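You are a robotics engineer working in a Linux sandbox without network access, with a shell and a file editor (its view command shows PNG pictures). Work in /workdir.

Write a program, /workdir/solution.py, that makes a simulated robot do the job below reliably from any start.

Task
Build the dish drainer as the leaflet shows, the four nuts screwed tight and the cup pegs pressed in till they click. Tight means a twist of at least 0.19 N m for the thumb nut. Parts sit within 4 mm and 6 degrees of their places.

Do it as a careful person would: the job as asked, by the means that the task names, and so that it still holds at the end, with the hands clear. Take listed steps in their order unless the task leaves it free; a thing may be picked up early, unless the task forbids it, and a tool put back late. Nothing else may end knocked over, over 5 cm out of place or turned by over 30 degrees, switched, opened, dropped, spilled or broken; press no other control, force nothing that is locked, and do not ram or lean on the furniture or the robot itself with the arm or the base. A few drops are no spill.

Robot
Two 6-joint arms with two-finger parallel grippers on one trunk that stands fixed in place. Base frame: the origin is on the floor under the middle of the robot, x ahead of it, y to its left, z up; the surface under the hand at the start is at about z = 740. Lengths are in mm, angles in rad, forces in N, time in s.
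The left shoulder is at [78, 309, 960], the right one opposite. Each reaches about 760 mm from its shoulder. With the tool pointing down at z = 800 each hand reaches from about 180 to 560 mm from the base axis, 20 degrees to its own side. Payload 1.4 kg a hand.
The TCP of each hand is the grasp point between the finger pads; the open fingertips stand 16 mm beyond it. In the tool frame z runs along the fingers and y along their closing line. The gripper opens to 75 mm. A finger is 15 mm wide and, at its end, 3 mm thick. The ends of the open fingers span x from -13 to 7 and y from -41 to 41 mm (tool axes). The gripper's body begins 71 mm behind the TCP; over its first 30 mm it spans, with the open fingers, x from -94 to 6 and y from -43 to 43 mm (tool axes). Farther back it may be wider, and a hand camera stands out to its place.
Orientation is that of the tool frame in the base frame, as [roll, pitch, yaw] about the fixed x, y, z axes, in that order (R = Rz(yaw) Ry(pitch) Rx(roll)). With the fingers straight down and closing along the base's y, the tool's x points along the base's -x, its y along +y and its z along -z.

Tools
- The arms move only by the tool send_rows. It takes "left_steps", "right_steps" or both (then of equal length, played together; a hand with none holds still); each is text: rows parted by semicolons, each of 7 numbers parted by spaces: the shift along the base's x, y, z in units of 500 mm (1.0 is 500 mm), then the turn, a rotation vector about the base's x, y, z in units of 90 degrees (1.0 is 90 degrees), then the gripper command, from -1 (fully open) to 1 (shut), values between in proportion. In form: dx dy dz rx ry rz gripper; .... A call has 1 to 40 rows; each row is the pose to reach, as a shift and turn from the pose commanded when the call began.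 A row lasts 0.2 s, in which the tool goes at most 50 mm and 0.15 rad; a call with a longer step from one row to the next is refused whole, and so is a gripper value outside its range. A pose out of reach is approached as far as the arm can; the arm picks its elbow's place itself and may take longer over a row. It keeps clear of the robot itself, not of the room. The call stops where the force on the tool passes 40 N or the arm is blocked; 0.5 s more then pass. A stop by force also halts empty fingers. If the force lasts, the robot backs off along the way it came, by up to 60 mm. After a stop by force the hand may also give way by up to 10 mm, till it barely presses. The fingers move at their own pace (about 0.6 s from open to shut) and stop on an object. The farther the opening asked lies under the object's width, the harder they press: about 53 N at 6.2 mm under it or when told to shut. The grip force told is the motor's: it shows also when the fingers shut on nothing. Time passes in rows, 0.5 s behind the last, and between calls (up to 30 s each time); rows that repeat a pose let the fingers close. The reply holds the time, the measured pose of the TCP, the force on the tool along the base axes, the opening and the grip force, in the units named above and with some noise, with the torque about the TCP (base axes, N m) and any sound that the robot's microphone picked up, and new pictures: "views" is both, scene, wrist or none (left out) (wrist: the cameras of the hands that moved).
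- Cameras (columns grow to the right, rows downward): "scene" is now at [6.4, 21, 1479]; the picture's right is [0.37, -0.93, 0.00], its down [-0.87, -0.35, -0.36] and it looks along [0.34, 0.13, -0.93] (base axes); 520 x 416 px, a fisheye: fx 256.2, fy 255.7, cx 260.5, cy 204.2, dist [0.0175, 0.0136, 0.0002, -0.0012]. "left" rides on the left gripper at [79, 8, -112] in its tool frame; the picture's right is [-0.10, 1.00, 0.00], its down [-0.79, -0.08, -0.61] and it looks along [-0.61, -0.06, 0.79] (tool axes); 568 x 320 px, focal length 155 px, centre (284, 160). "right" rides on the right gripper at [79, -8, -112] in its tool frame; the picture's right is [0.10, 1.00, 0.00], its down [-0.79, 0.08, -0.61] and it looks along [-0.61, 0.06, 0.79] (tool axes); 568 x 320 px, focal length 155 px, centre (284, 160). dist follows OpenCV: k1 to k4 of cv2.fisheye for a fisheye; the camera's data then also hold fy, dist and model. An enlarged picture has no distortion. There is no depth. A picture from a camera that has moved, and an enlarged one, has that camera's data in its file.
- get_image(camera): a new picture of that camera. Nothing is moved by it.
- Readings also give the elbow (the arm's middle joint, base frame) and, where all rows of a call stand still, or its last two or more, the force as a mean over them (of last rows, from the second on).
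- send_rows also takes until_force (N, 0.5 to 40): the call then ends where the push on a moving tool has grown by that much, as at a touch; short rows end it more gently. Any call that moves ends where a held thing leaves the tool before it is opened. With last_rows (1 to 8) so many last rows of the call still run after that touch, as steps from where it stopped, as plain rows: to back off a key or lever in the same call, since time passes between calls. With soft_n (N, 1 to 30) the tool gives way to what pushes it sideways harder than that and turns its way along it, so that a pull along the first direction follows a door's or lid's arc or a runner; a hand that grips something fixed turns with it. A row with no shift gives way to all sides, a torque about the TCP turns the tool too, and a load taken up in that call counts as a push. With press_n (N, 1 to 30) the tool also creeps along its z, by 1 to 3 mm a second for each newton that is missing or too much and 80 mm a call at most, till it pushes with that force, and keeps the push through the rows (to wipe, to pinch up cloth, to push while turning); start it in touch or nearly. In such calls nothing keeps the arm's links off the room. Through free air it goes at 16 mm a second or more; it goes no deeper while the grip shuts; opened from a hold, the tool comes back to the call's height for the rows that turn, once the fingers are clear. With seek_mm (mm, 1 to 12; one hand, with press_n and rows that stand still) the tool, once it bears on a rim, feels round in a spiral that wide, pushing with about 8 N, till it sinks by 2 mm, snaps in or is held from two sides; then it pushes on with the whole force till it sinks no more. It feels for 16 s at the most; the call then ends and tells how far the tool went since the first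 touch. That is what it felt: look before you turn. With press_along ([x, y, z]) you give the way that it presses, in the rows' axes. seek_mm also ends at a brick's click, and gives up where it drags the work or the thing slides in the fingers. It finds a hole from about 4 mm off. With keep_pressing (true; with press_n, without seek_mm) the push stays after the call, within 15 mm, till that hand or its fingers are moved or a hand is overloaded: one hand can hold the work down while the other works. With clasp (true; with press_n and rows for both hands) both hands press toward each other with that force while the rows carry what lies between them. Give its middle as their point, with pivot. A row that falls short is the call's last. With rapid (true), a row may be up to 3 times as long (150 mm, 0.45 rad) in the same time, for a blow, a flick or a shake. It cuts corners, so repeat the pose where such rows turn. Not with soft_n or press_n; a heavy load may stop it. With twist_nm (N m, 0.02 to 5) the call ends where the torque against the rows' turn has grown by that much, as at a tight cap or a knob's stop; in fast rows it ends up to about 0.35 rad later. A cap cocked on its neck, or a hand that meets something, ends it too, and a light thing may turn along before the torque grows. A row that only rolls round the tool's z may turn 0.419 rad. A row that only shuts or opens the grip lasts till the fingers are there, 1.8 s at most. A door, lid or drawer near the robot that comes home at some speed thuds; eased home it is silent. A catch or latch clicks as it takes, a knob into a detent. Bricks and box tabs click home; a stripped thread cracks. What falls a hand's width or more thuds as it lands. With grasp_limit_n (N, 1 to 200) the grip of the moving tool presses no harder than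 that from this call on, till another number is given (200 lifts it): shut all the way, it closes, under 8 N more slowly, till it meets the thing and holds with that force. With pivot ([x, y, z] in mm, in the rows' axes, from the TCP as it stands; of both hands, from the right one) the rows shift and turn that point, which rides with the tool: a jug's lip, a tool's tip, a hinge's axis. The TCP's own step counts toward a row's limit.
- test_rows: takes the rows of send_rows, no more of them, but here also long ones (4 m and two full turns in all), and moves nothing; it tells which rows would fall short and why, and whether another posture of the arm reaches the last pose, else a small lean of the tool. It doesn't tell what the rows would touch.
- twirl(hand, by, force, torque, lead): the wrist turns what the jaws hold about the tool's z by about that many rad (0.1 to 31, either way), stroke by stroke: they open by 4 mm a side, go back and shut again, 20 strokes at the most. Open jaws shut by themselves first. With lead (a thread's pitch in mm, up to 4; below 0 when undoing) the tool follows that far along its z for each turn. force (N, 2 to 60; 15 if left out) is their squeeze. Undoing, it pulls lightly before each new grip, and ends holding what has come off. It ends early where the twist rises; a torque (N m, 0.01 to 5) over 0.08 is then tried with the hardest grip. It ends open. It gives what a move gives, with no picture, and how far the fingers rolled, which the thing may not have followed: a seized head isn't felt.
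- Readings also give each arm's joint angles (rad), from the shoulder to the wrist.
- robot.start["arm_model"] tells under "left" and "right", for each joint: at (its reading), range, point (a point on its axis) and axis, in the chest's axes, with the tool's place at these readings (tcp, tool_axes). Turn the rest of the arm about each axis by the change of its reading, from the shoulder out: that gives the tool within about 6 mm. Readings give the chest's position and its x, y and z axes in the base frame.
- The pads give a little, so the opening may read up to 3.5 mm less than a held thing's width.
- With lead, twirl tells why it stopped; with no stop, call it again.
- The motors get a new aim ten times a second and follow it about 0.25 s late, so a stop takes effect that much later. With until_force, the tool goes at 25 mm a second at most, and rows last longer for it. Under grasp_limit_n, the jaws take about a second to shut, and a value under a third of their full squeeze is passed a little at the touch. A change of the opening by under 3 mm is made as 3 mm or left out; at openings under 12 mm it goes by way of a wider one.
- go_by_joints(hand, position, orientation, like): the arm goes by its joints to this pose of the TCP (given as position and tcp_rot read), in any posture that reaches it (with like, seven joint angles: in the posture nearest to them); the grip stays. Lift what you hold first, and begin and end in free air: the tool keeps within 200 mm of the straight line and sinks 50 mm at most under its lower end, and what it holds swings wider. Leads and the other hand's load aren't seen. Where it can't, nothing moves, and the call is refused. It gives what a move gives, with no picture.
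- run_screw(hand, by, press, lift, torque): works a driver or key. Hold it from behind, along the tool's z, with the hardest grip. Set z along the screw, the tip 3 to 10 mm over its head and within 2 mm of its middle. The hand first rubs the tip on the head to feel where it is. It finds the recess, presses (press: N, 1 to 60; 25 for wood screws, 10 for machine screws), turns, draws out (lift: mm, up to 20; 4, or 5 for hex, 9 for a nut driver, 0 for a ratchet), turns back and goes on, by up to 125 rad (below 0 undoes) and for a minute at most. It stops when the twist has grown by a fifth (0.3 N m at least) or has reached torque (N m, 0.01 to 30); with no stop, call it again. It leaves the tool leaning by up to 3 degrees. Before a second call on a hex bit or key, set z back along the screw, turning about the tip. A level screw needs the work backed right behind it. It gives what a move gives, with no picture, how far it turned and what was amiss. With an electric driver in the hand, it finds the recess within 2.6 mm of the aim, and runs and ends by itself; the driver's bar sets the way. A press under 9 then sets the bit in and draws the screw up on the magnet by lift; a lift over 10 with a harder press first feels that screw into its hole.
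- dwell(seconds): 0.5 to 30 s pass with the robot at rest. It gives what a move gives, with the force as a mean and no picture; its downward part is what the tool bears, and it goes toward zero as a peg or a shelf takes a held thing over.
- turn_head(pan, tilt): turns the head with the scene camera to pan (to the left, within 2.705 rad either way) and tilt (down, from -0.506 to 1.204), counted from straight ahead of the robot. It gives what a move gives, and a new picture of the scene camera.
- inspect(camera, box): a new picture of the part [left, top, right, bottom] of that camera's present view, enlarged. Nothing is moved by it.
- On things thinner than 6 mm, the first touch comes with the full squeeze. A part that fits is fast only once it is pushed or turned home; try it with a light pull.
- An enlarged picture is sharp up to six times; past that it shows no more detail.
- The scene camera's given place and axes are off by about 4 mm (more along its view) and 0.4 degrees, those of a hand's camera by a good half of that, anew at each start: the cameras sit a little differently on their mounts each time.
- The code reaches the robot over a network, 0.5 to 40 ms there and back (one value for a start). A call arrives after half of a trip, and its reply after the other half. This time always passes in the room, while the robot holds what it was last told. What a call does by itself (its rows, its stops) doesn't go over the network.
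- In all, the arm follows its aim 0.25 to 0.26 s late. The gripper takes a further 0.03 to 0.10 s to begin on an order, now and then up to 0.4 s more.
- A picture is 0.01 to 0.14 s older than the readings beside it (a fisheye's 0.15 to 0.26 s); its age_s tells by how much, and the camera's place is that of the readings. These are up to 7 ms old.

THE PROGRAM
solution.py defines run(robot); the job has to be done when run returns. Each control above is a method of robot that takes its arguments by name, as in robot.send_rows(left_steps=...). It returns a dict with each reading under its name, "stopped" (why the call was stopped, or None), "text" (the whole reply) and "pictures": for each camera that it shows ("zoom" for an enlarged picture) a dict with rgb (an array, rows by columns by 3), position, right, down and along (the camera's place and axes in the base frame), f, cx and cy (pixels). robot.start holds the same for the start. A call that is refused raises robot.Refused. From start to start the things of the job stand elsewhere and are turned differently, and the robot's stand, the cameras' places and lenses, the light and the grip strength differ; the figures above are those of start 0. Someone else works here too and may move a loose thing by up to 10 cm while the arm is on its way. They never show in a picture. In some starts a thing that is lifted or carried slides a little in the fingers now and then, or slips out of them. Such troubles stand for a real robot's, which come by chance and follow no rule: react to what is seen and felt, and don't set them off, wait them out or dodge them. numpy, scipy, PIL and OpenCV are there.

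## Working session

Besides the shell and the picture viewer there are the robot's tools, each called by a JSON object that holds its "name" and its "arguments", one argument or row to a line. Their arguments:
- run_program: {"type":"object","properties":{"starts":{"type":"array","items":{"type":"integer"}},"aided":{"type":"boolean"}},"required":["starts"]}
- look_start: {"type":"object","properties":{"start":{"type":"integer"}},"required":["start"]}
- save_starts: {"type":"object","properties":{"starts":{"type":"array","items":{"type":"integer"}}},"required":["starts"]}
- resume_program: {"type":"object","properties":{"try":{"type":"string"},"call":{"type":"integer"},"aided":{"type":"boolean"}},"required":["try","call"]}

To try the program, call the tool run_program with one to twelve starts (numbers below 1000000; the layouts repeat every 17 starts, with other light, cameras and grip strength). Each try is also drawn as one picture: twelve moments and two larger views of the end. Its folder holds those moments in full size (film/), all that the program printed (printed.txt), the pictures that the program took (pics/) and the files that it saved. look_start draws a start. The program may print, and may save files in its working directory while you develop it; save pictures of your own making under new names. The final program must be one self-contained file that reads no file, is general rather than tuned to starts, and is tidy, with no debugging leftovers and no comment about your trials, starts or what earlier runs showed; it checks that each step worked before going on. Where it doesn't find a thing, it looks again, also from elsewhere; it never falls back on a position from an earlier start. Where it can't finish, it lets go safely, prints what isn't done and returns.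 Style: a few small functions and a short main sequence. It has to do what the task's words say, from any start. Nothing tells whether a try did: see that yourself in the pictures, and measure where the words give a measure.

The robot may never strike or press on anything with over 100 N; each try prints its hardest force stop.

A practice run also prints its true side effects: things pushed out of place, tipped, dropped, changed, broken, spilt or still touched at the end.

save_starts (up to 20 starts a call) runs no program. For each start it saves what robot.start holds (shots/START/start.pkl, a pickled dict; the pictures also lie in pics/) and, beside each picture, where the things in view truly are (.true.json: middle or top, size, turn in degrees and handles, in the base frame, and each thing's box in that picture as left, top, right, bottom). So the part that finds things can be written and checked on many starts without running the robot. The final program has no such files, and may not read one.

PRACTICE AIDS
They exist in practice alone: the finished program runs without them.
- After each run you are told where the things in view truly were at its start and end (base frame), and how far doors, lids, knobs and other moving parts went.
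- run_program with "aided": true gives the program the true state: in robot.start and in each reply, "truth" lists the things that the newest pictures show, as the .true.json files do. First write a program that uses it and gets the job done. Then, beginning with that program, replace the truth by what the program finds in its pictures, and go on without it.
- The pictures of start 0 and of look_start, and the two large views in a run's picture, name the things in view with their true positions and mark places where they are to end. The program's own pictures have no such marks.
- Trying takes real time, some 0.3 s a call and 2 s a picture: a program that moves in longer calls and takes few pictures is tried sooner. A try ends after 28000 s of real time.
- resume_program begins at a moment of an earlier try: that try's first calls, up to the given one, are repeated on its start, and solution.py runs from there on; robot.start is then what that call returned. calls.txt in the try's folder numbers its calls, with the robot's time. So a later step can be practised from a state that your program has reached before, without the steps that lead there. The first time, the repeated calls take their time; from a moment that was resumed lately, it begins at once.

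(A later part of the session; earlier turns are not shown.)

```bash
cd /workdir; cat src/e_survey.py
```

```text
# ---------------------------------------------------------------- finding things on the table

CELL, MAP_CORNER, MAP_SIZE = 2.0, np.array([1000.0, 750.0]), (450, 750)
MAP = np.dstack([*(MAP_CORNER[:, None, None] - CELL * np.indices(MAP_SIZE)), np.full(MAP_SIZE, TABLE_Z)])


def blur(image, mm):
    return cv2.GaussianBlur(image.astype(np.float32), (0, 0), mm / CELL)


def top_view(views, table=(abs(MAP[..., :2] - (520, 0)) < (190, 450)).all(-1)):
    """Views from one eye, merged into one that looks straight down and evenly lit. Its pixels are the map's cells."""
    rgb, best = np.zeros(MAP.shape, np.float32), np.zeros(MAP_SIZE)
    for view in views:
        pixels, depth = view.project(MAP)
        inside = np.minimum(pixels, view.size - 1 - pixels).min(-1) * (depth > 0)
        better = inside > best
        rgb[better], best[better] = view.sample(pixels)[better], inside[better]
    tints = tint(rgb)
    tints -= np.median(tints[(best > 0) & table], axis=0)
    plain = (norm(tints[..., 1:]) < 0.2) & (tints[..., 0] > -0.6) & (best > 0)
    tints -= blur(tints * plain[..., None], 60) / (blur(plain, 60)[..., None] + 0.02)
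    tints[best == 0] = 0
    rgb = np.exp((tints + PAINT_TINT[PAINT["table"]]) @ np.linalg.inv(TINT).T) - 12
    eye = views[0].camera.place
    cy, cx = (MAP_CORNER - eye[:2]) / CELL + 0.5
    camera = Body("camera", frame(eye, [[0, -1, 0], [-1, 0, 0], [0, 0, -1]]))
    return View({"rgb": rgb.clip(0, 255).astype(np.uint8), "f": (eye[2] - TABLE_Z) / CELL, "cx": cx, "cy": cy}, camera)


def paint_masks(top):
    bright, warm, green = np.moveaxis(tint(top.rgb) - PAINT_TINT[PAINT["table"]], -1, 0)
    grey = (abs(warm + 0.15) < 0.3) & (abs(green) < 0.25)
    ridge, dent = [cv2.morphologyEx(bright, kind, np.ones((9, 9), np.uint8)) for kind in (cv2.MORPH_TOPHAT, cv2.MORPH_BLACKHAT)]
    masks = {"teal": (warm < -0.8) & (green > 0.4), "wood": warm > 0.3,
             "tray": (warm < -0.3) & (green < 0.3) & (bright < -0.2), "black": grey & (bright < -0.7),
             "white": grey & (ridge > 0.1) & (bright > -0.1), "shade": grey & (bright < -0.1),
             "pit": (bright < -0.7) & (dent > 0.15), "table": (abs(warm) < 0.2) & (abs(green) < 0.2) & (bright > -0.7)}
    return {PAINT[name]: mask for name, mask in {**masks, "chalk": masks["white"]}.items()}


def cells_of(points):
    cells = np.clip((MAP_CORNER - points[..., :2]) / CELL + 0.5, 0, np.array(MAP_SIZE) - 1).astype(int)
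    return cells[..., 0], cells[..., 1]


def fill(image, pixels, value):
    cv2.fillConvexPoly(image, cv2.convexHull((pixels.clip(-3000, 3000) * 16).astype(np.int32)), value, shift=4)


def distance_to(mask):
    return cv2.distanceTransform((~mask).astype(np.uint8), cv2.DIST_L2, 5).clip(0, 1e4) * CELL


def covered(top, bodies, paints=PAINT.values()):
    """The pixels behind some bodies, or behind their pieces of some paints."""
    mask = np.zeros(MAP_SIZE, np.uint8)
    for body in bodies:
        for solid in body.solids:
            pixels, depth = top.project(apply(body.pose, solid.corners))
            if depth.min() > 1 and solid.paint in paints:
                fill(mask, pixels, 1)
    return mask > 0


def extent(bodies):
    return np.vstack([apply(body.pose, solid.corners) for body in bodies for solid in body.solids])


def probes(family, paints):
    """Groups of points of one paint that the bodies show from above; last, points of the table around them."""
    points = extent(family)
    x, y = np.linspace(points.min(0) - 14, points.max(0) + 14, 90).T[:2]
    eye = np.array([x.mean(), y.mean(), 20000])
    rays = unit(corners(x, y, [TABLE_Z]) - eye)
    depth, paint = cast(family, eye, rays)
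    hits = eye + rays * np.minimum(depth, eye[2] - TABLE_Z)[:, None]
    clear = ndimage.distance_transform_edt((depth > 9e4).reshape(90, 90), (x[1] - x[0], y[1] - y[0])).ravel()
    wanted = (clear == 0) | (abs(clear - 12) < 4)
    groups = [(p, hits[wanted & (paint == p) & ((hits[:, 2] > TABLE_Z + 60) == high)]) for p in paints for high in (True, False)]
    return [(p, np.random.default_rng(0).permutation(points)[:32]) for p, points in groups if len(points)]


def paint_score(top, masks, groups, turn, shifts):
    """How well the probes lie on pixels of their paints, once turned and then shifted in each of some ways."""
    eye, shares = top.camera.place, []
    for paint, points in groups:
        points = points @ turn.T - eye
        cells = cells_of(eye[:2] + (shifts[:, None, :2] + points[:, :2]) * (TABLE_Z - eye[2]) / points[:, 2:])
        shares.append(masks[paint][cells].mean(1))
    return np.mean(shares[:-1], 0) * (0.4 + 0.6 * shares[-1])


def likely_moves(top, masks, groups, count):
    """The moves over the table that lay the probes best on their paints."""
    paint, points = groups[0]
    anchor, middle = points[norm(points - points.mean(0)).argmin()], groups[-1][1].mean(0)
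    places = top.at_height(np.random.default_rng(0).permutation(np.argwhere(masks[paint] == 1))[:2500, ::-1], anchor[2])
    turns = [rz(yaw) for yaw in np.radians(np.arange(0, 360, 5))]
    score = np.array([paint_score(top, masks, groups, R, places - R @ anchor) for R in turns])
    middles, moves = np.array([places + R @ (middle - anchor) for R in turns]), []
    score[(np.minimum(*[norm(middles - shoulder(hand)) for hand in SIDE]) > 850) | (abs(middles[..., 1]) > 660)] = 0
    while len(moves) < count and score.max(initial=0) > 0.3:
        i, j = np.unravel_index(score.argmax(), score.shape)
        moves.append(frame(places[j] - turns[i] @ anchor, turns[i]))
        score[norm(middles - middles[i, j]) < 20] = 0
    return moves


def sliding(body, mm, rad):
    """The slack of a body that lies on the table."""
    level = abs(body.pose[2, :3])
    return loose(body, mm * (1 - level), rad * level * (body.kind not in ROUND))


def find(top, body, family, known, anywhere):
    """Looks for a body, with all that rides on it, where the known bodies leave room: anywhere, or only where
    it was. Returns how well it fits."""
    hidden = distance_to(covered(top, known)) < 3
    masks = {paint: np.where(hidden, 0.6, mask) for paint, mask in paint_masks(top).items()}
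    trials, scene = [(0.0, body.local)], known + family
    start = body.local = on_table(0, 0) if anywhere else body.local
    groups = probes(family, masks)
    yaws = {"base": (0, 180), "divider": (0, 36, 72, 108, 144)}.get(body.kind, (0,))
    for move, yaw in itertools.product(likely_moves(top, masks, groups, 6), yaws) if anywhere else [(np.eye(4), 0)]:
        body.local = move @ start @ frame(rotation=rz(np.radians(yaw)))
        turn = 0 if body.kind in ROUND else (0.06, 7)
        best_nudge(top, family, body, lattice((12, 9), (12, 9), 0, 0, 0, turn), scene, spacing=3)
        share, _ = fit([top], family, [sliding(body, 8, 0.3)], scene, (3, 2, 2), 2)
        done = body.local @ inv(start)
        score = paint_score(top, masks, groups, done[:3, :3], done[None, :3, 3])[0]
        trials.append((score * np.mean(list(share.values())), body.local))
    quality, body.local = max(trials, key=lambda trial: trial[0])
    return quality


def unexplained(top, known):
    """The pixels that show neither bare table nor a known body."""
    masks, bright = paint_masks(top), tint(top.rgb)[..., 0]
    busy = (abs(bright - blur(bright, 4)) > 0.1) | masks[PAINT["wood"]] | masks[PAINT["teal"]]
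    return busy & (distance_to(covered(top, known)) > 14)


def clutter_heights(top, busy):
    """How high something unknown may stand on each cell. The largest such thing ahead is the leaflet, which leans back."""
    solid = distance_to(distance_to(busy) > 45) > 45
    solid, wall = distance_to(distance_to(~solid) > 14) < 16, MAP[..., 0] > 900
    blobs = ndimage.label(solid & ~wall)[0]
    leaflet = blobs == 1 + np.bincount(blobs[abs(MAP[..., 1]) < 300], minlength=2)[1:].argmax()
    heights, standing = np.full(MAP_SIZE, TABLE_Z, np.float32), solid | wall
    for height in range(10, 290, 10):
        heights[standing] = TABLE_Z + height + 10
        standing &= (solid | wall)[cells_of(top.at_height(top.project(MAP + height * UP)[0], TABLE_Z))]
        standing &= ~leaflet | (CELL * np.cumsum(leaflet[::-1], 0)[::-1] > 0.42 * height)
    return heights


def evidence(top, paint, known):
    """How much each pixel speaks for something of a paint that is not among the known bodies."""
    bright, warm, green = np.moveaxis(tint(top.rgb) - PAINT_TINT[PAINT["table"]], -1, 0)
    pale = np.clip(-warm / 0.07 - 0.3, 0, 1) * (warm > -0.35) * (abs(green) < 0.2) * (bright > -0.8)
    thin = np.maximum(*[cv2.morphologyEx(bright, kind, np.ones((6, 6), np.uint8)) for kind in (cv2.MORPH_TOPHAT, cv2.MORPH_BLACKHAT)])
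    mask = {**paint_masks(top), PAINT["white"]: pale, PAINT["chalk"]: pale, PAINT["steel"]: thin > 0.15}[paint]
    return mask * np.where(distance_to(covered(top, known, [paint, PAINT["robot"]])) < 6, 0.4, 1)


def pose_rating(tops, part, known):
    """A function that tells for many poses of a part's main piece how well its outline runs round its paint in some views
    from above, and a hoop's wire along something thin."""
    main, ways = part.solids[0], lathe(0, 0, [(1, 0)], 12)[:, :2]
    tips = main.corners[np.unique((main.corners @ lattice(*[(1, 3)] * 3).T).argmax(0))] - main.centre
    wire = skin(part.kind)[skin(part.kind)[:, 2] < main.corners[:, 2].min() - 5][::4] - main.centre
    maps = [[evidence(top, paint, known) for paint in (main.paint, PAINT["steel"])] for top in tops]

    def on_map(top, poses, points):
        rays = carried(poses, points) - top.camera.place
        return top.camera.place[:2] + rays[..., :2] * (TABLE_Z - top.camera.place[2]) / np.minimum(rays[..., 2:], -1)

    def rate(poses, mm):
        score = np.minimum(carried(poses, np.vstack([tips, wire]))[..., 2].min(1) - TABLE_Z + 3, 0) / 50
        for top, (paint, steel) in zip(tops, maps):
            points, paint = on_map(top, poses, tips), blur(paint, mm)
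            ring = np.take_along_axis(points, (points @ ways.T).argmax(1)[..., None], 1)
            run = np.roll(ring, -1, 1) - ring
            out = unit(run)[..., ::-1] * (1, -1) * (3 + mm / 2)
            step = sum(paint[cells_of(ring + u * run - out)] - paint[cells_of(ring + u * run + out)] for u in (0.17, 0.5, 0.83))
            score += np.average(step, 1, norm(run) + 1e-6) / 3 / len(tops)
            score += 0.6 * blur(steel, mm)[cells_of(on_map(top, poses, wire))].sum(1) / max(len(wire), 1) / len(tops)
        return score - norm(poses[:, :2, 3] - part.place[:2]) / 2500

    return rate


def tumbled_poses(tops, part, known, count):
    """The best rated poses of a part that may lie any way round, not far from where it was."""
    rng, main, rate = np.random.default_rng(0), part.solids[0], pose_rating(tops, part, known)
    weights = blur(evidence(tops[0], main.paint, known), 4).ravel() ** 3 * np.exp(-norm(MAP - part.place).ravel() / 80) + 1e-15
    spots = MAP.reshape(-1, 3)[rng.choice(weights.size, 40000, p=weights / weights.sum())]
    poses, levers = np.tile(np.eye(4), (len(spots), 1, 1)), [norm(np.cross(axis, skin(part.kind) - main.centre)).max() for axis in np.eye(3)]
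    poses[:, :3, :3] = Rotation.from_quat(rng.normal(size=(len(spots), 4))).as_matrix()
    poses[:, :3, 3] = tops[0].at_height(tops[0].project(spots)[0], TABLE_Z + 130 * rng.random((len(spots), 1)) ** 2)
    for keep, mm in zip((600, 500, 400, 300, 250, 200, 150, 120, 100, 80, 60, 50), np.geomspace(8, 1.5, 12)):
        poses = poses[np.argsort(-rate(poses, mm))[:keep]]
        steps = rng.normal(size=(keep * 40, 6)) * mm * rng.random((keep * 40, 1)) * np.r_[3, 3, 3, 5 / np.array(levers)]
        steps[::40], trials = 0, np.repeat(poses, 40, 0)
        trials[:, :3, 3] += steps[:, :3]
        trials[:, :3, :3] = trials[:, :3, :3] @ rot(steps[:, 3:])
        poses = trials[40 * np.arange(keep) + rate(trials, mm).reshape(keep, 40).argmax(1)]
    poses, chosen = poses[np.argsort(-rate(poses, 1.5))] @ frame(-main.centre), []
    for pose in poses:
        if all(norm(apply(pose, skin(part.kind)).mean(0) - apply(other, skin(part.kind)).mean(0)) > 4 for other in chosen):
            chosen.append(pose)
    return chosen[:count]


def settled(kind, pose):
    """The pose in which a part rests on the table, on the side that is lowest now."""
    up, middle = pose[2, :3], apply(pose, skin(kind).mean(0))
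    sides = [UP, unit(up * (1, 1, 0))] if kind in ROUND else np.eye(3)
    side = max(sides, key=lambda side: abs(side @ up))
    side = pose[:3, :3] @ side * np.sign(side @ up)
    pose = turned(pose, unit(np.cross(side, UP)) * np.arccos(min(side[2], 1)), middle)
    return raised(pose, TABLE_Z - apply(pose, skin(kind))[:, 2].min())


def find_tumbled(tops, views, part, known):
    """Fits a part, in whatever pose, to some views. Returns the share of its outline that they show."""
    trials, centre = [], part.solids[0].centre
    alike = [turned(np.eye(4), (angle, 0, 0), centre) for angle in {"pot": (0, np.pi), "rail": (0, np.pi / 2)}.get(part.kind, [0])]
    guesses = tumbled_poses(tops, part, known, 5)
    for guess, turn in itertools.product(guesses + [settled(part.kind, pose) for pose in guesses], alike):
        part.local, cameras = guess @ turn, [loose(view.camera, 1.5, 1.5, 1.5, 0.005, 0.005, 0.005) for view in views]
        share = fit(views, [part], [loose(part, 6, 6, 6, 0.15, 0.15, 0.15)] + cameras, known + [part], (6, 4, 3, 2))[0][part]
        length = sum(len(Edges(part, view, known + [part]).points) for view in views)
        trials.append(((share - 0.4) * length, share, part.local))
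        for camera, before, _ in cameras:
            camera.local = before
    _, share, part.local = max(trials, key=lambda trial: trial[0])
    return share
```

```bash
cd /workdir; cat src/f_plan.py
```

```text
# ---------------------------------------------------------------- planning

Grip = collections.namedtuple("Grip", "heights opening width headings turns offsets give lift entry rim seated")
EVERY_WAY, BOTH_WAYS = np.arange(0, 360, 15), (0, 180)
TWIST = [15, -15, 30, -30]
# Where the pads take each part and how far askew they may, only to move it over the table; the heights that clear its seats;
# how much too high it rests on the rim of its place, and under which height it must be inside.
GRIPS = {"rail": Grip((11,), 36, 24, (0,), BOTH_WAYS, (0, 25, -25, 50, -50), [], 15, 37, None, 6),
         "nut": Grip((9.5,), 38, 25, (0,), EVERY_WAY, (0,), [], 15, 11, 6, 3),
         "tall hoop": Grip((107, 116), 26, 12, (90,), BOTH_WAYS, (0,), [], 36, 27, 20, 10),
         "low hoop": Grip((73, 82, 84), 26, 12, (90,), BOTH_WAYS, (0,), [], 36, 27, 20, 10),
         "peg": Grip((85,), 34, 16, (0,), EVERY_WAY, (0,), [], 22, 21, 14.5, 9.5),
         "pot": Grip((50, 68), 75, 56, (0,), EVERY_WAY, (0,), [], 35, 16, 9.2, 4.6),
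         "divider": Grip((85,), 40, 22, (0, 90), BOTH_WAYS, (0,), TWIST, 15, 84, 76, 10),
         "rim": Grip((17.5,), 20, 4, (0,), BOTH_WAYS, (0, 15, -15, 30, -30), [], 25, 25, None, None)}
TILTS = np.radians([-20, -10, 0, 10, 20, 28, 35, 42, 48, 52, 55, 58, 63])
SLIDE, ASTRAY, OVERHANG = 9.5, 38.0, {"base": 36, "hoop holder": 90}
Transfer = collections.namedtuple("Transfer", "cost hand part take hold")
NO_WAY = Transfer(np.inf, None, None, None, None)


def hand_skin(opening):
    return np.vstack([skin("finger+") + (0, opening / 2, 0), skin("finger-") - (0, opening / 2, 0), skin("palm")])


def grasp(point, heading, tilt):
    """The tool's pose that has a point between the pads; nearer their tips where the tool leans far."""
    return tool_pose(point, heading, tilt) @ frame(-PAD - np.clip(17 * tilt - 13, 0, 3.5) * UP)


def map_pixels(points):
    return (MAP_CORNER - points[:, :2])[:, ::-1] / CELL


def hull_mask(points):
    mask = np.zeros(MAP_SIZE, np.uint8)
    fill(mask, map_pixels(points), 1)
    return mask > 0


def off_plate(points):
    """How far some points keep off the margin round the robot's plate."""
    x, z = points[..., 0], points[..., 2]
    return np.hypot(np.maximum(x - PLATE_X, 0), z - z.clip(*PLATE_Z)).min(-1) - PLATE_MARGIN


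def blind(poses):
    """Whether the robot's plate may hide the fingertips from the hand's camera."""
    return off_plate(carried(poses, np.linspace(EYE, PAD, 12))) < -4


class Room:
    """The heights of all that stands around, widened by a tight and by a roomy margin.
    After a setback its costs are shuffled a little, so that the next try is not the same."""

    def __init__(self, world, without=()):
        heights = world.clutter.copy()
        solids = [apply(body.pose, solid.corners) for body in world.standing(without) for solid in body.solids if solid.bulk]
        for points in sorted(solids, key=lambda points: points[:, 2].max()):
            fill(heights, map_pixels(points), float(points[:, 2].max()))
        self.heights, self.whim = np.maximum(heights, world.clutter), world.whim
        self.tight, self.roomy = [cv2.dilate(self.heights, cv2.getStructuringElement(cv2.MORPH_ELLIPSE, (k, k))) for k in (3, 13)]

    def clearance(self, poses, points, roomy=False):
        """How far some points, which ride on the poses, stay above things and off the robot's plate."""
        p = carried(poses, points)
        return np.minimum((p[..., 2] - (self.roomy if roomy else self.tight)[cells_of(p)]).min(-1), off_plate(p))

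    def cost(self, hand, poses, opening, lift):
        """How awkward it is for a hand to come down by the lift to each pose; infinite if it cannot."""
        cost = np.maximum(strain(hand.joints_to(poses)), strain(hand.joints_to(raised(poses, lift))))
        fine, points = np.isfinite(cost), hand_skin(opening)
        tight, roomy = self.clearance(poses[fine], points), self.clearance(poses[fine], points[points[:, 2] < -15], True)
        cost[fine] += np.where(tight < -0.5, np.inf, np.clip(1 - roomy / 10, 0, 1.5)) + 2 * blind(poses[fine])
        return cost + min(self.whim, 1) * np.random.default_rng(self.whim).random(cost.shape)


def exits(room, hand, T, points):
    """Postures with room around them that lie in a straight, rising line from a pose; and what each line costs."""
    inward = unit((shoulder(hand.name) - T[:3, 3]) * (1, 1, 0))
    ways = [UP, UP + 0.4 * inward, UP + inward, UP + (0.7, 0, 0), UP + (2, 0, 0)]
    for height, way in [(0, UP), *itertools.product((20, 45, 75, 110, 150, 200), ways)]:
        poses = np.array([shifted(T, u * way) for u in np.linspace(0, height, int(height * norm(way) / 5) + 1)])
        postures, clear, plate = hand.joints_to(poses), room.clearance(poses, points), off_plate(carried(poses, points))
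        reachable = np.isfinite(postures[-1]).all() and np.isfinite(strain(postures[1:], 0.02)).all()
        free = clear.min() >= min(clear[0], 2) and plate.min() >= min(plate[0], 16)
        if reachable and free and room.clearance(poses[-1], points, True) > 12:
            yield postures[-1], height * (1 + norm(way - UP)) / 2 + 20 * (room.clearance(poses, points, True) < 5).sum()


def vantage(room, pose, opening):
    """A pose with room around it, turned like a blind one, that has the camera ahead of the robot's plate."""
    poses = np.array([shifted(pose, (PLATE_X + 15 - apply(pose, EYE)[0], 0, z)) for z in range(30, 200, 15)])
    return poses[(room.clearance(poses, hand_skin(opening), True) > 12).argmax()]


def tilt_cost(tilt):
    return (np.maximum(abs(tilt), -1.5 * tilt) / 0.6) ** 2


def turns_of(kind):
    return np.array([frame(rotation=rz(a)) for a in np.radians(GRIPS[kind].turns)])


def plan_transfer(room, hands, part, goal, room_there=None):
    """The easiest way for one hand to take a part and set it at a goal: the tool's pose there and on the part."""
    grip, best = GRIPS[part.kind], NO_WAY._replace(part=part)
    ways = list(itertools.product(np.radians(grip.headings), TILTS, grip.offsets, grip.heights))
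    holds = np.array([grasp((x, 0, z), heading, tilt) for heading, tilt, x, z in ways])
    variants = turns_of(part.kind) @ holds[:, None]
    onto_table = goal[2, 3] < TABLE_Z + 1
    gives = np.radians([0] + grip.give * bool(onto_table))
    takes = part.pose @ np.array([frame(rotation=rz(a)) for a in gives]) @ variants[:, :, None]
    way_cost = np.array([tilt_cost(tilt) + (x / 45) ** 2 + min((z - grip.heights[0]) / 8, 1.5) for _, tilt, x, z in ways])
    entry = 15 if onto_table else grip.entry
    for hand in hands:
        take = (room.cost(hand, takes, grip.opening, grip.lift) + (gives / 0.3) ** 2).reshape(len(ways), -1)
        cost = way_cost + take.min(1) + (room_there or room).cost(hand, goal @ variants, grip.width + 6, entry + 8).min(1)
        for i in cost.argsort()[:4]:
            pose = takes[i].reshape(-1, 4, 4)[take[i].argmin()]
            if cost[i] < best.cost and any(exits(room, hand, raised(pose, grip.lift), hand_skin(grip.opening))):
                best = Transfer(cost[i], hand, part, pose, holds[i])
    return best


def stretch(*places):
    """How far one arm has to stretch to get to all these places."""
    return np.min([sum(np.maximum(norm((p - shoulder(hand))[..., :2]) - 430, 0) for p in places) for hand in SIDE], 0) / 80


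def plan_rest(world, part, goal=None, avoid=None):
    """A free place on the table to set a part down: out of a mask's way, or on the way to a goal."""
    room, here = Room(world, [part]), part.pose
    taken = (room.heights > TABLE_Z) | ~world.table | (avoid if avoid is not None else False)
    space = distance_to(taken)[::10, ::10].ravel()
    spots = MAP[::10, ::10].reshape(-1, 3)
    rank = stretch(spots, part.place) + stretch(spots, spots if goal is None else goal[:3, 3])
    rank += np.maximum(60 - space, 0) / 20 + norm(spots - part.place) / 400
    rank[(space < min(GRIPS[part.kind].width, 30) + 5) | (norm(spots - part.place) < 30)] = np.inf
    best = (np.inf, None, None)
    for _ in range(14):
        i = rank.argmin()
        if np.isinf(rank[i]):
            break
        for yaw in {yaw_of(here), yaw_of(here if goal is None or part.kind in ROUND else goal)}:
            spot = on_table(*spots[i, :2], yaw)
            if room.clearance(spot, skin(part.kind), True) < -1:
                continue
            first = plan_transfer(room, world.hands, part, spot)
            cost = first.cost + rank[i] / 2
            if goal is not None and cost < best[0]:
                cost += plan_transfer(room, world.hands, Body(part.kind, spot), goal).cost
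            best = min(best, (cost, first, spot), key=lambda option: option[0])
        rank[norm(spots - spots[i]) < 45] = np.inf
    return best


def free_spot(world, hand):
    """The roomiest place on the table within a hand's easy reach."""
    space = distance_to((Room(world).heights > TABLE_Z) | ~world.table) - abs(norm((MAP - shoulder(hand.name))[..., :2]) - 380) / 3
    return on_table(*MAP[np.unravel_index(space.argmax(), MAP_SIZE)][:2], yaw_of(hand.held.pose))


def small_things(world, but):
    return [b for b in world.standing([but]) if b.parent is None and b.kind in ("nut", "pot", "divider")]


def in_way(thing, shifts, other):
    """For each of some shifts of a thing, whether another, small one lies in its way."""
    path = shifts[:, None] * np.linspace(0.1, 1, 12)[:, None]
    beside = abs(apply(inv(thing.pose), other.place - path)[..., :2]) - skin(thing.kind)[:, :2].max(0)
    now = abs(apply(inv(thing.pose), other.place)[:2]) - skin(thing.kind)[:, :2].max(0)
    return norm(beside.clip(0)).min(1) < min(norm(skin(other.kind)[:, :2]).max() + 12, norm(now.clip(0)) - 0.5)


def slide_costs(world, thing, shifts):
    """What it costs to clear the way for each of some shifts of a thing; infinite if it would meet something large,
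    end hard by a loose rail or under the robot, or hang too far over the table's edge."""
    small, side = small_things(world, thing), np.linspace(-1, 1, 21)
    edge = np.vstack([corners(side, (-1, 1), [0]), corners((-1, 1), side, [0])]) * (skin(thing.kind).max(0) + 3)
    path, cost = shifts[:, None] * np.linspace(0, 1, 12)[:, None], np.zeros(len(shifts))
    rails = [hull_mask(extent([b])) for b in world.standing([thing, world.base]) if b.kind == "rail"]
    tests = [(Room(world, [thing] + small).heights > TABLE_Z, edge, path), (MAP[..., 0] < 215, edge, path[:, [0, -1]]),
             (distance_to(world.table) > OVERHANG.get(thing.kind, 12), edge, path[:, [0, -1]])]
    for mask, points, where in tests + [(distance_to(rail) < 14, edge, path[:, [0, -1]]) for rail in rails]:
        touching = mask[cells_of(apply(thing.pose, points) + where[:, :, None])].sum(-1)
        cost[(touching > touching[:, :1]).any(1)] = np.inf
    for other in small:
        cost[in_way(thing, shifts, other)] += np.inf if other in world.stuck or thing.kind in GRIPS else 1.5
    return cost


def plan_shift(world, jobs):
    """Where to slide the base so that jobs (hands, point on the base, weight) come within easy reach."""
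    shifts = corners(np.arange(-220, 31, 10), np.arange(-200, 201, 10), [0])
    cost = (norm(shifts) > 0) * 2 * len(world.family(world.base)) + norm(shifts) / 150 + slide_costs(world, world.base, shifts)
    for hands, point, weight in jobs:
        reach = np.min([norm((apply(world.base.pose, point) + shifts - shoulder(hand))[:, :2]) for hand in hands], 0)
        cost += weight * (np.maximum(reach - 450, 0) / 50) ** 2
    return shifts[cost.argmin()]


def plan_drag(world, thing, shift):
    """The easiest way to slide a thing: the base by its rim, a holder by what it holds, a part by itself."""
    handles, lead = [body for body in world.family(thing) if body.kind in GRIPS], np.zeros(3)
    if thing is world.base:
        way = shift @ thing.pose[:3, :3]
        lead = way / (abs(way[:2]) / (148, 108)).max()
        handles = [Body("rim", frame((np.clip(lead[0], -125, 125), np.copysign(108, way[1]), 0)), thing),
                   Body("rim", frame((np.copysign(148, way[0]), np.clip(lead[1], -85, 85), 0), rz(np.pi / 2)), thing)]
    plans = [plan_transfer(Room(world, [h]), world.hands, h, shifted(h.pose, shift), Room(world, [thing] + small_things(world, thing)))
             for h in handles]
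    return min(plans, default=NO_WAY, key=lambda plan: plan.cost + norm(plan.part.place - apply(thing.pose, lead)) / 40)


def plan_room(world, part, cost_then):
    """Which neighbour of a part to slide, and how, so that a cost falls most.
    A holder goes far only if it will still hold something to pull it back by."""
    best = (np.inf, None, None)
    for thing in [b for b in world.standing()[:-1] if b.parent is None and b is not part]:
        here, far = thing.local, thing in world.holders and any(b.kind != part.kind for b in world.family(thing)[1:])
        if norm(apply(here, skin(thing.kind)) - part.place).min() > 150 and thing is not world.base:
            continue
        shifts = lathe(0, 0, [(32, 0)] + [(60, 0), (90, 0), (120, 0)] * far, 8) @ here[:3, :3].T
        for shift, cost in zip(shifts, slide_costs(world, thing, shifts) + norm(shifts) / 150):
            astray = thing in world.holders and norm(world.slid[thing] + shift) > ASTRAY
            if cost < best[0] and (far or not astray):
                thing.local = shifted(here, shift)
                cost, thing.local = cost + cost_then() + 0.6 * astray, here
                if cost < best[0]:
                    best = min(best, (cost + plan_drag(world, thing, shift).cost / 2, thing, shift), key=lambda option: option[0])
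    return best


def plan_strokes(room, hands, nut):
    """The hand, its tilt and the range of headings for turning a nut clockwise."""
    headings, best = np.radians(np.arange(360, -360, -6)), (np.inf, None, 0, 0, 0)
    for hand, tilt in itertools.product(hands, TILTS[TILTS > -0.1]):
        poses = np.array([grasp(nut + GRIPS["nut"].heights[0] * UP, heading, tilt) for heading in headings[:60]])
        cost = np.tile(room.cost(hand, poses, 34, 25), 2)
        for steps in range(6, 27, 2):
            worst = np.lib.stride_tricks.sliding_window_view(cost, steps + 1).max(1)
            i = worst.argmin()
            if worst[i] + tilt_cost(tilt) + 30 / steps < best[0]:
                best = (worst[i] + tilt_cost(tilt) + 30 / steps, hand, tilt, headings[i], headings[i + steps])
    return best


def plan_route(room, hand, goal, opening):
    """Joint postures that lead the hand, and what it holds, from above where it is to above a goal."""
    points = hand_skin(opening)
    if hand.held:
        held = apply(hand.held.pose, skin(hand.held.kind))
        points = np.vstack([points, apply(inv(hand.pose), np.vstack([held, held - SLIDE * UP]))])
    starts, ends = [list(exits(room, hand, T, points)) for T in (hand.pose, goal)]
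    draws = np.random.default_rng(0).uniform((220, -150, 830, -2.6, -0.1), (520, 480, 1100, 2.6, 0.6), (300, 5))
    poses = np.array([tool_pose(draw[:3] * (1, SIDE[hand.name], 1), *draw[3:]) for draw in draws])
    poses = poses[np.isfinite(strain(hand.joints_to(poses)))]
    stops = np.array([q for q, _ in ends + starts] + list(hand.joints_to(poses[room.clearance(poses, points, True) > 20])))
    length = norm((stops[:, None] - stops) * (400, 350, 300, 200, 200, 130)) + 40
    to_go = (length[:, :len(ends)] + [extra for _, extra in ends]).min(1, initial=np.inf)
    to_go[:len(ends)] = [extra for _, extra in ends]
    queue, reached = sorted((extra + to_go[i], extra, [i]) for i, (_, extra) in enumerate(starts, len(ends))), set()
    for _ in range(6000):
        if not queue or not ends:
            break
        _, so_far, path = heapq.heappop(queue)
        if path[-1] in reached:
            continue
        if len(path) > 1:
            leg = np.linspace(*stops[path[-2:]], int(length[path[-2], path[-1]] / 16))[1:-1]
            if any(room.clearance(hand.true_pose(q), points, True) < 12 for q in [*leg[2::4], *leg]):
                continue
        if path[-1] < len(ends):
            return stops[path]
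        reached.add(path[-1])
        for i, step in enumerate(length[path[-1]]):
            if i not in reached:
                heapq.heappush(queue, (so_far + step + to_go[i], so_far + step, path + [i]))
    raise Trouble(f"the {hand.name} hand finds no free way to {goal[:3, 3].round()}")
```

```bash
cd /workdir; cat src/g_world.py
```

```text
# ---------------------------------------------------------------- what the robot knows of the table

CERTAIN = {"nut": 0.62, "rail": 0.47, "pot": 0.35, "divider": 0.35}


class World:
    def __init__(self, robot):
        self.robot, self.hands = robot, [Hand(robot, name) for name in SIDE]
        kinds = ["base", "hoop holder", "peg holder", "rail", "rail", "divider", "pot"] + ["nut"] * 4
        self.kit = [Body(kind, on_table(0, 0)) for kind in kinds]
        self.base, hoops, pegs = self.kit[:3]
        self.kit += [Body("tall hoop" if i > 2 else "low hoop", frame((42 * (i - 2.5), 0, 5)), hoops) for i in range(6)]
        self.kit += [Body("peg", frame((55 * i, 0, 5)), pegs) for i in (-1, 0, 1)]
        self.head, self.trunk = Body("head", np.eye(4)), Body("trunk", np.eye(4))
        self.lost, self.untight = set(self.kit[:len(kinds)]), []
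        self.clutter, self.table = np.full(MAP_SIZE, TABLE_Z, np.float32), np.zeros(MAP_SIZE, bool)
        self.holders, self.slid, self.stuck = [hoops, pegs], {body: np.zeros(3) for body in self.kit}, set()
        self.unseen, self.doubts, self.step, self.whim = collections.Counter(), [], None, 0

    def standing(self, without=()):
        gone = [*without, *self.lost, *[hand.tool for hand in self.hands]]
        return [body for body in self.kit if not any(body.rides_on(other) for other in gone)] + [self.trunk]

    def missing(self):
        return [body for body in self.kit if body in self.lost and body.kind not in SLENDER]

    def scene(self):
        return self.standing() + [body for hand in self.hands for body in hand.bodies + [hand.held] if body]

    def family(self, body):
        return [other for other in self.kit if other.rides_on(body)]


def travel(world, hand, goal, opening=None):
    """Takes a hand to a pose, with the other one out of the way."""
    for other in world.hands:
        if other is not hand:
            park(world, other)
    move(world, hand, goal, opening)


def move(world, hand, goal, opening=None):
    stops = plan_route(Room(world), hand, goal, max(hand.opening, opening or 0))
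    if norm(hand.true_pose(stops[0])[:3, 3] - hand.pose[:3, 3]) > 5:
        hand.go(hand.true_pose(stops[0]), 25)
    if opening is not None:
        hand.grip = 1 - 2 * opening / FULL_OPENING
    hand.swing(stops[1:])
    hand.go(goal, 20)


def park(world, hand):
    s = SIDE[hand.name]
    aside = tool_pose(shoulder(hand.name) + (50, s * 240, 60), 1.35 * s, 0.35)
    if norm(hand.pose[:3, 3] - aside[:3, 3]) > 30:
        move(world, hand, aside)


def search(world, top, bodies, anywhere=True):
    """Looks for some things in a view from above. Those that it does not show are lost."""
    for body in bodies:
        world.lost.add(body)
        before = body.local
        quality = find(top, body, world.family(body), world.scene(), anywhere)
        if not anywhere and norm(gap(before, body.local) * MM) < 14:
            body.local = before
        debug("find" if anywhere else "check", body.kind, round(quality, 2), body.place)  # DEV
        if quality > CERTAIN.get(body.kind, 0.2):
            world.lost.remove(body)


def map_table(world, top):
    """Notes where the table is sure to be, and what else stands around."""
    busy = unexplained(top, world.scene())
    if not any(way.any() for way in world.slid.values()):
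        points = extent(world.standing()[:-1])
        box = hull_mask(corners(*zip(points.min(0), points.max(0))))
        world.table |= hull_mask(points) | (box & (distance_to(busy) > 10) & paint_masks(top)[PAINT["table"]])
    world.clutter = clutter_heights(top, busy & (MAP[..., 0] > MAP[world.table][:, 0].min()))


def head_view(world):
    """The table from above, through the head's camera. At first the robot's own plate shows how far that camera is off."""
    world.robot.turn_head(pan=0.0, tilt=1.0)
    boxes = [[left, top, left + 110, top + 110] for top in (100, 200) for left in (55, 155, 255, 355)]
    pictures = [world.robot.inspect(camera="scene", box=box)["pictures"]["zoom"] for box in boxes]
    views = [View(picture, Body("camera", camera_pose(picture), world.head)) for picture in pictures]
    if world.base in world.lost:
        top, plate = top_view(views), Body("plate", np.eye(4))
        best_nudge(top, [plate], plate, lattice((16, 17), (16, 17), 0, 0, 0, 0), [plate], spacing=2)
        fit([top], [plate], [loose(plate, 7, 7, 8, 0, 0, 0.007)], [plate], (6, 4, 3, 2), 1)
        world.head.local = inv(plate.local) @ world.head.local
        debug("head", gap(np.eye(4), world.head.local) * K)  # DEV
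    return top_view(views)


def survey(world):
    """Finds all that stands on the table."""
    for hand in world.hands:
        park(world, hand)
    top = head_view(world)
    in_view = distance_to(covered(top, [world.trunk])) > 12
    search(world, top, [b for b in world.standing()[:-1] if b.parent is None and in_view[cells_of(b.place)]], False)
    search(world, top, world.missing())
    snap([top], world.standing()[:-1], world, "survey")  # DEV
    if world.base in world.lost:
        raise Trouble("the base is not to be seen")
    map_table(world, top)


def search_by_hand(world):
    """Looks for the lost things with the hands' cameras, first where the robot hides the table from its head."""
    for x, y in itertools.product((210, 400, 600), (-100, 100, -330, 330)):
        hand = world.hands[y < 0]
        if world.missing() and not hand.held:
            for pose in viewpoints(world, hand, np.array([x, y, TABLE_Z]), 1, (150, 200)):
                travel(world, hand, pose)
                top = top_view([hand.view()])
                search(world, top, world.missing())
                snap([top], world.standing()[:-1], world, "hand")  # DEV


def calibrate_camera(world, hand):
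    """Finds how the camera sits on the gripper, by the fingertips."""
    hand.set_opening(60)
    view, slack = hand.view(), [loose(hand.camera, 2, 2, 2, 0.003, 0.003, 0.003)]
    fit([view], hand.fingers, slack, world.scene(), (4, 3, 2), 2)
    tips = [apply(finger.pose, (0, 0, z)) for finger in hand.fingers for z in (16, -20)]
    share, _ = fit([enlarge(world.robot, hand.name, view, tips)], hand.fingers, slack, world.scene(), (5, 3, 2))
    debug("camera", gap(slack[0][1], hand.camera.local) * K, list(share.values()))  # DEV


def viewpoints(world, hand, target, count, heights):
    """Poses, as unlike each other as may be, from which the hand's camera has a good view of a point."""
    rng, room = np.random.default_rng(0), Room(world)
    draws = rng.uniform((-280, -250, heights[0], -np.pi, -0.25), (60, 250, heights[1], np.pi, 0.45), (1500, 5))
    poses = np.array([tool_pose(target + draw[:3], *draw[3:]) for draw in draws])
    seen = (np.linalg.inv(poses @ hand.camera.local) @ np.r_[target, 1])[:, :3]
    postures = hand.joints_to(poses)
    off_axis = np.arccos(unit(seen) @ unit(np.array([0, -0.3, 1])))
    cost = strain(postures) + off_axis + norm(seen) / 500
    good = np.argsort(cost)[:250]
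    good = good[np.isfinite(cost[good]) & (off_axis[good] < 0.5) & (room.clearance(poses[good], hand_skin(60), True) > 30)]
    chosen = list(good[:1])
    while 0 < len(chosen) < count:
        unlike = norm((postures[good, None] - postures[chosen]) * (2, 1, 1, 1.5, 1.5, 1)).min(1)
        chosen.append(good[(unlike - cost[good]).argmax()])
    return sorted(poses[chosen], key=lambda T: hand.joints_to(T)[5])


def calibrate_arm(world, hand):
    """Finds the errors of an arm's joints from views of the base."""
    base, hand.sightings = world.base, []
    for pose in viewpoints(world, hand, base.place, 7, (160, 220)):
        travel(world, hand, pose)
        view, slack, scene = hand.view(), [loose(hand.wrist, 2 * UNKNOWN_ARM)], world.scene()
        before = hand.pose  # DEV
        best_nudge(view, [base], hand.wrist, lattice(0, 0, 0, (0.12, 17), (0.12, 17), (0.09, 5)), scene, blur=2, spacing=6)
        fit([view], [base], slack, scene, (6, 4, 3))
        halves = [apply(base.pose, corners(x, (-110, 110), (0, 40))) for x in ((-150, 0), (0, 150))]
        views = [v for v in (enlarge(world.robot, hand.name, view, half) for half in halves) if v]
        share, information = fit(views or [view], [base], slack, scene, (4, 3, 2))
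        debug(hand.name, "share %.2f" % share[base], hand.pose[:3, 3] - before[:3, 3], rotvec(hand.pose @ inv(before)) * 1e3)  # DEV
        if share[base] > 0.6:
            hand.learn(information * 0.1)
    debug("zero", hand.zero * 1e3, hand.shift)  # DEV
    if len(hand.sightings) < 4:
        raise Trouble(f"the {hand.name} hand does not see the base where it should be")
```

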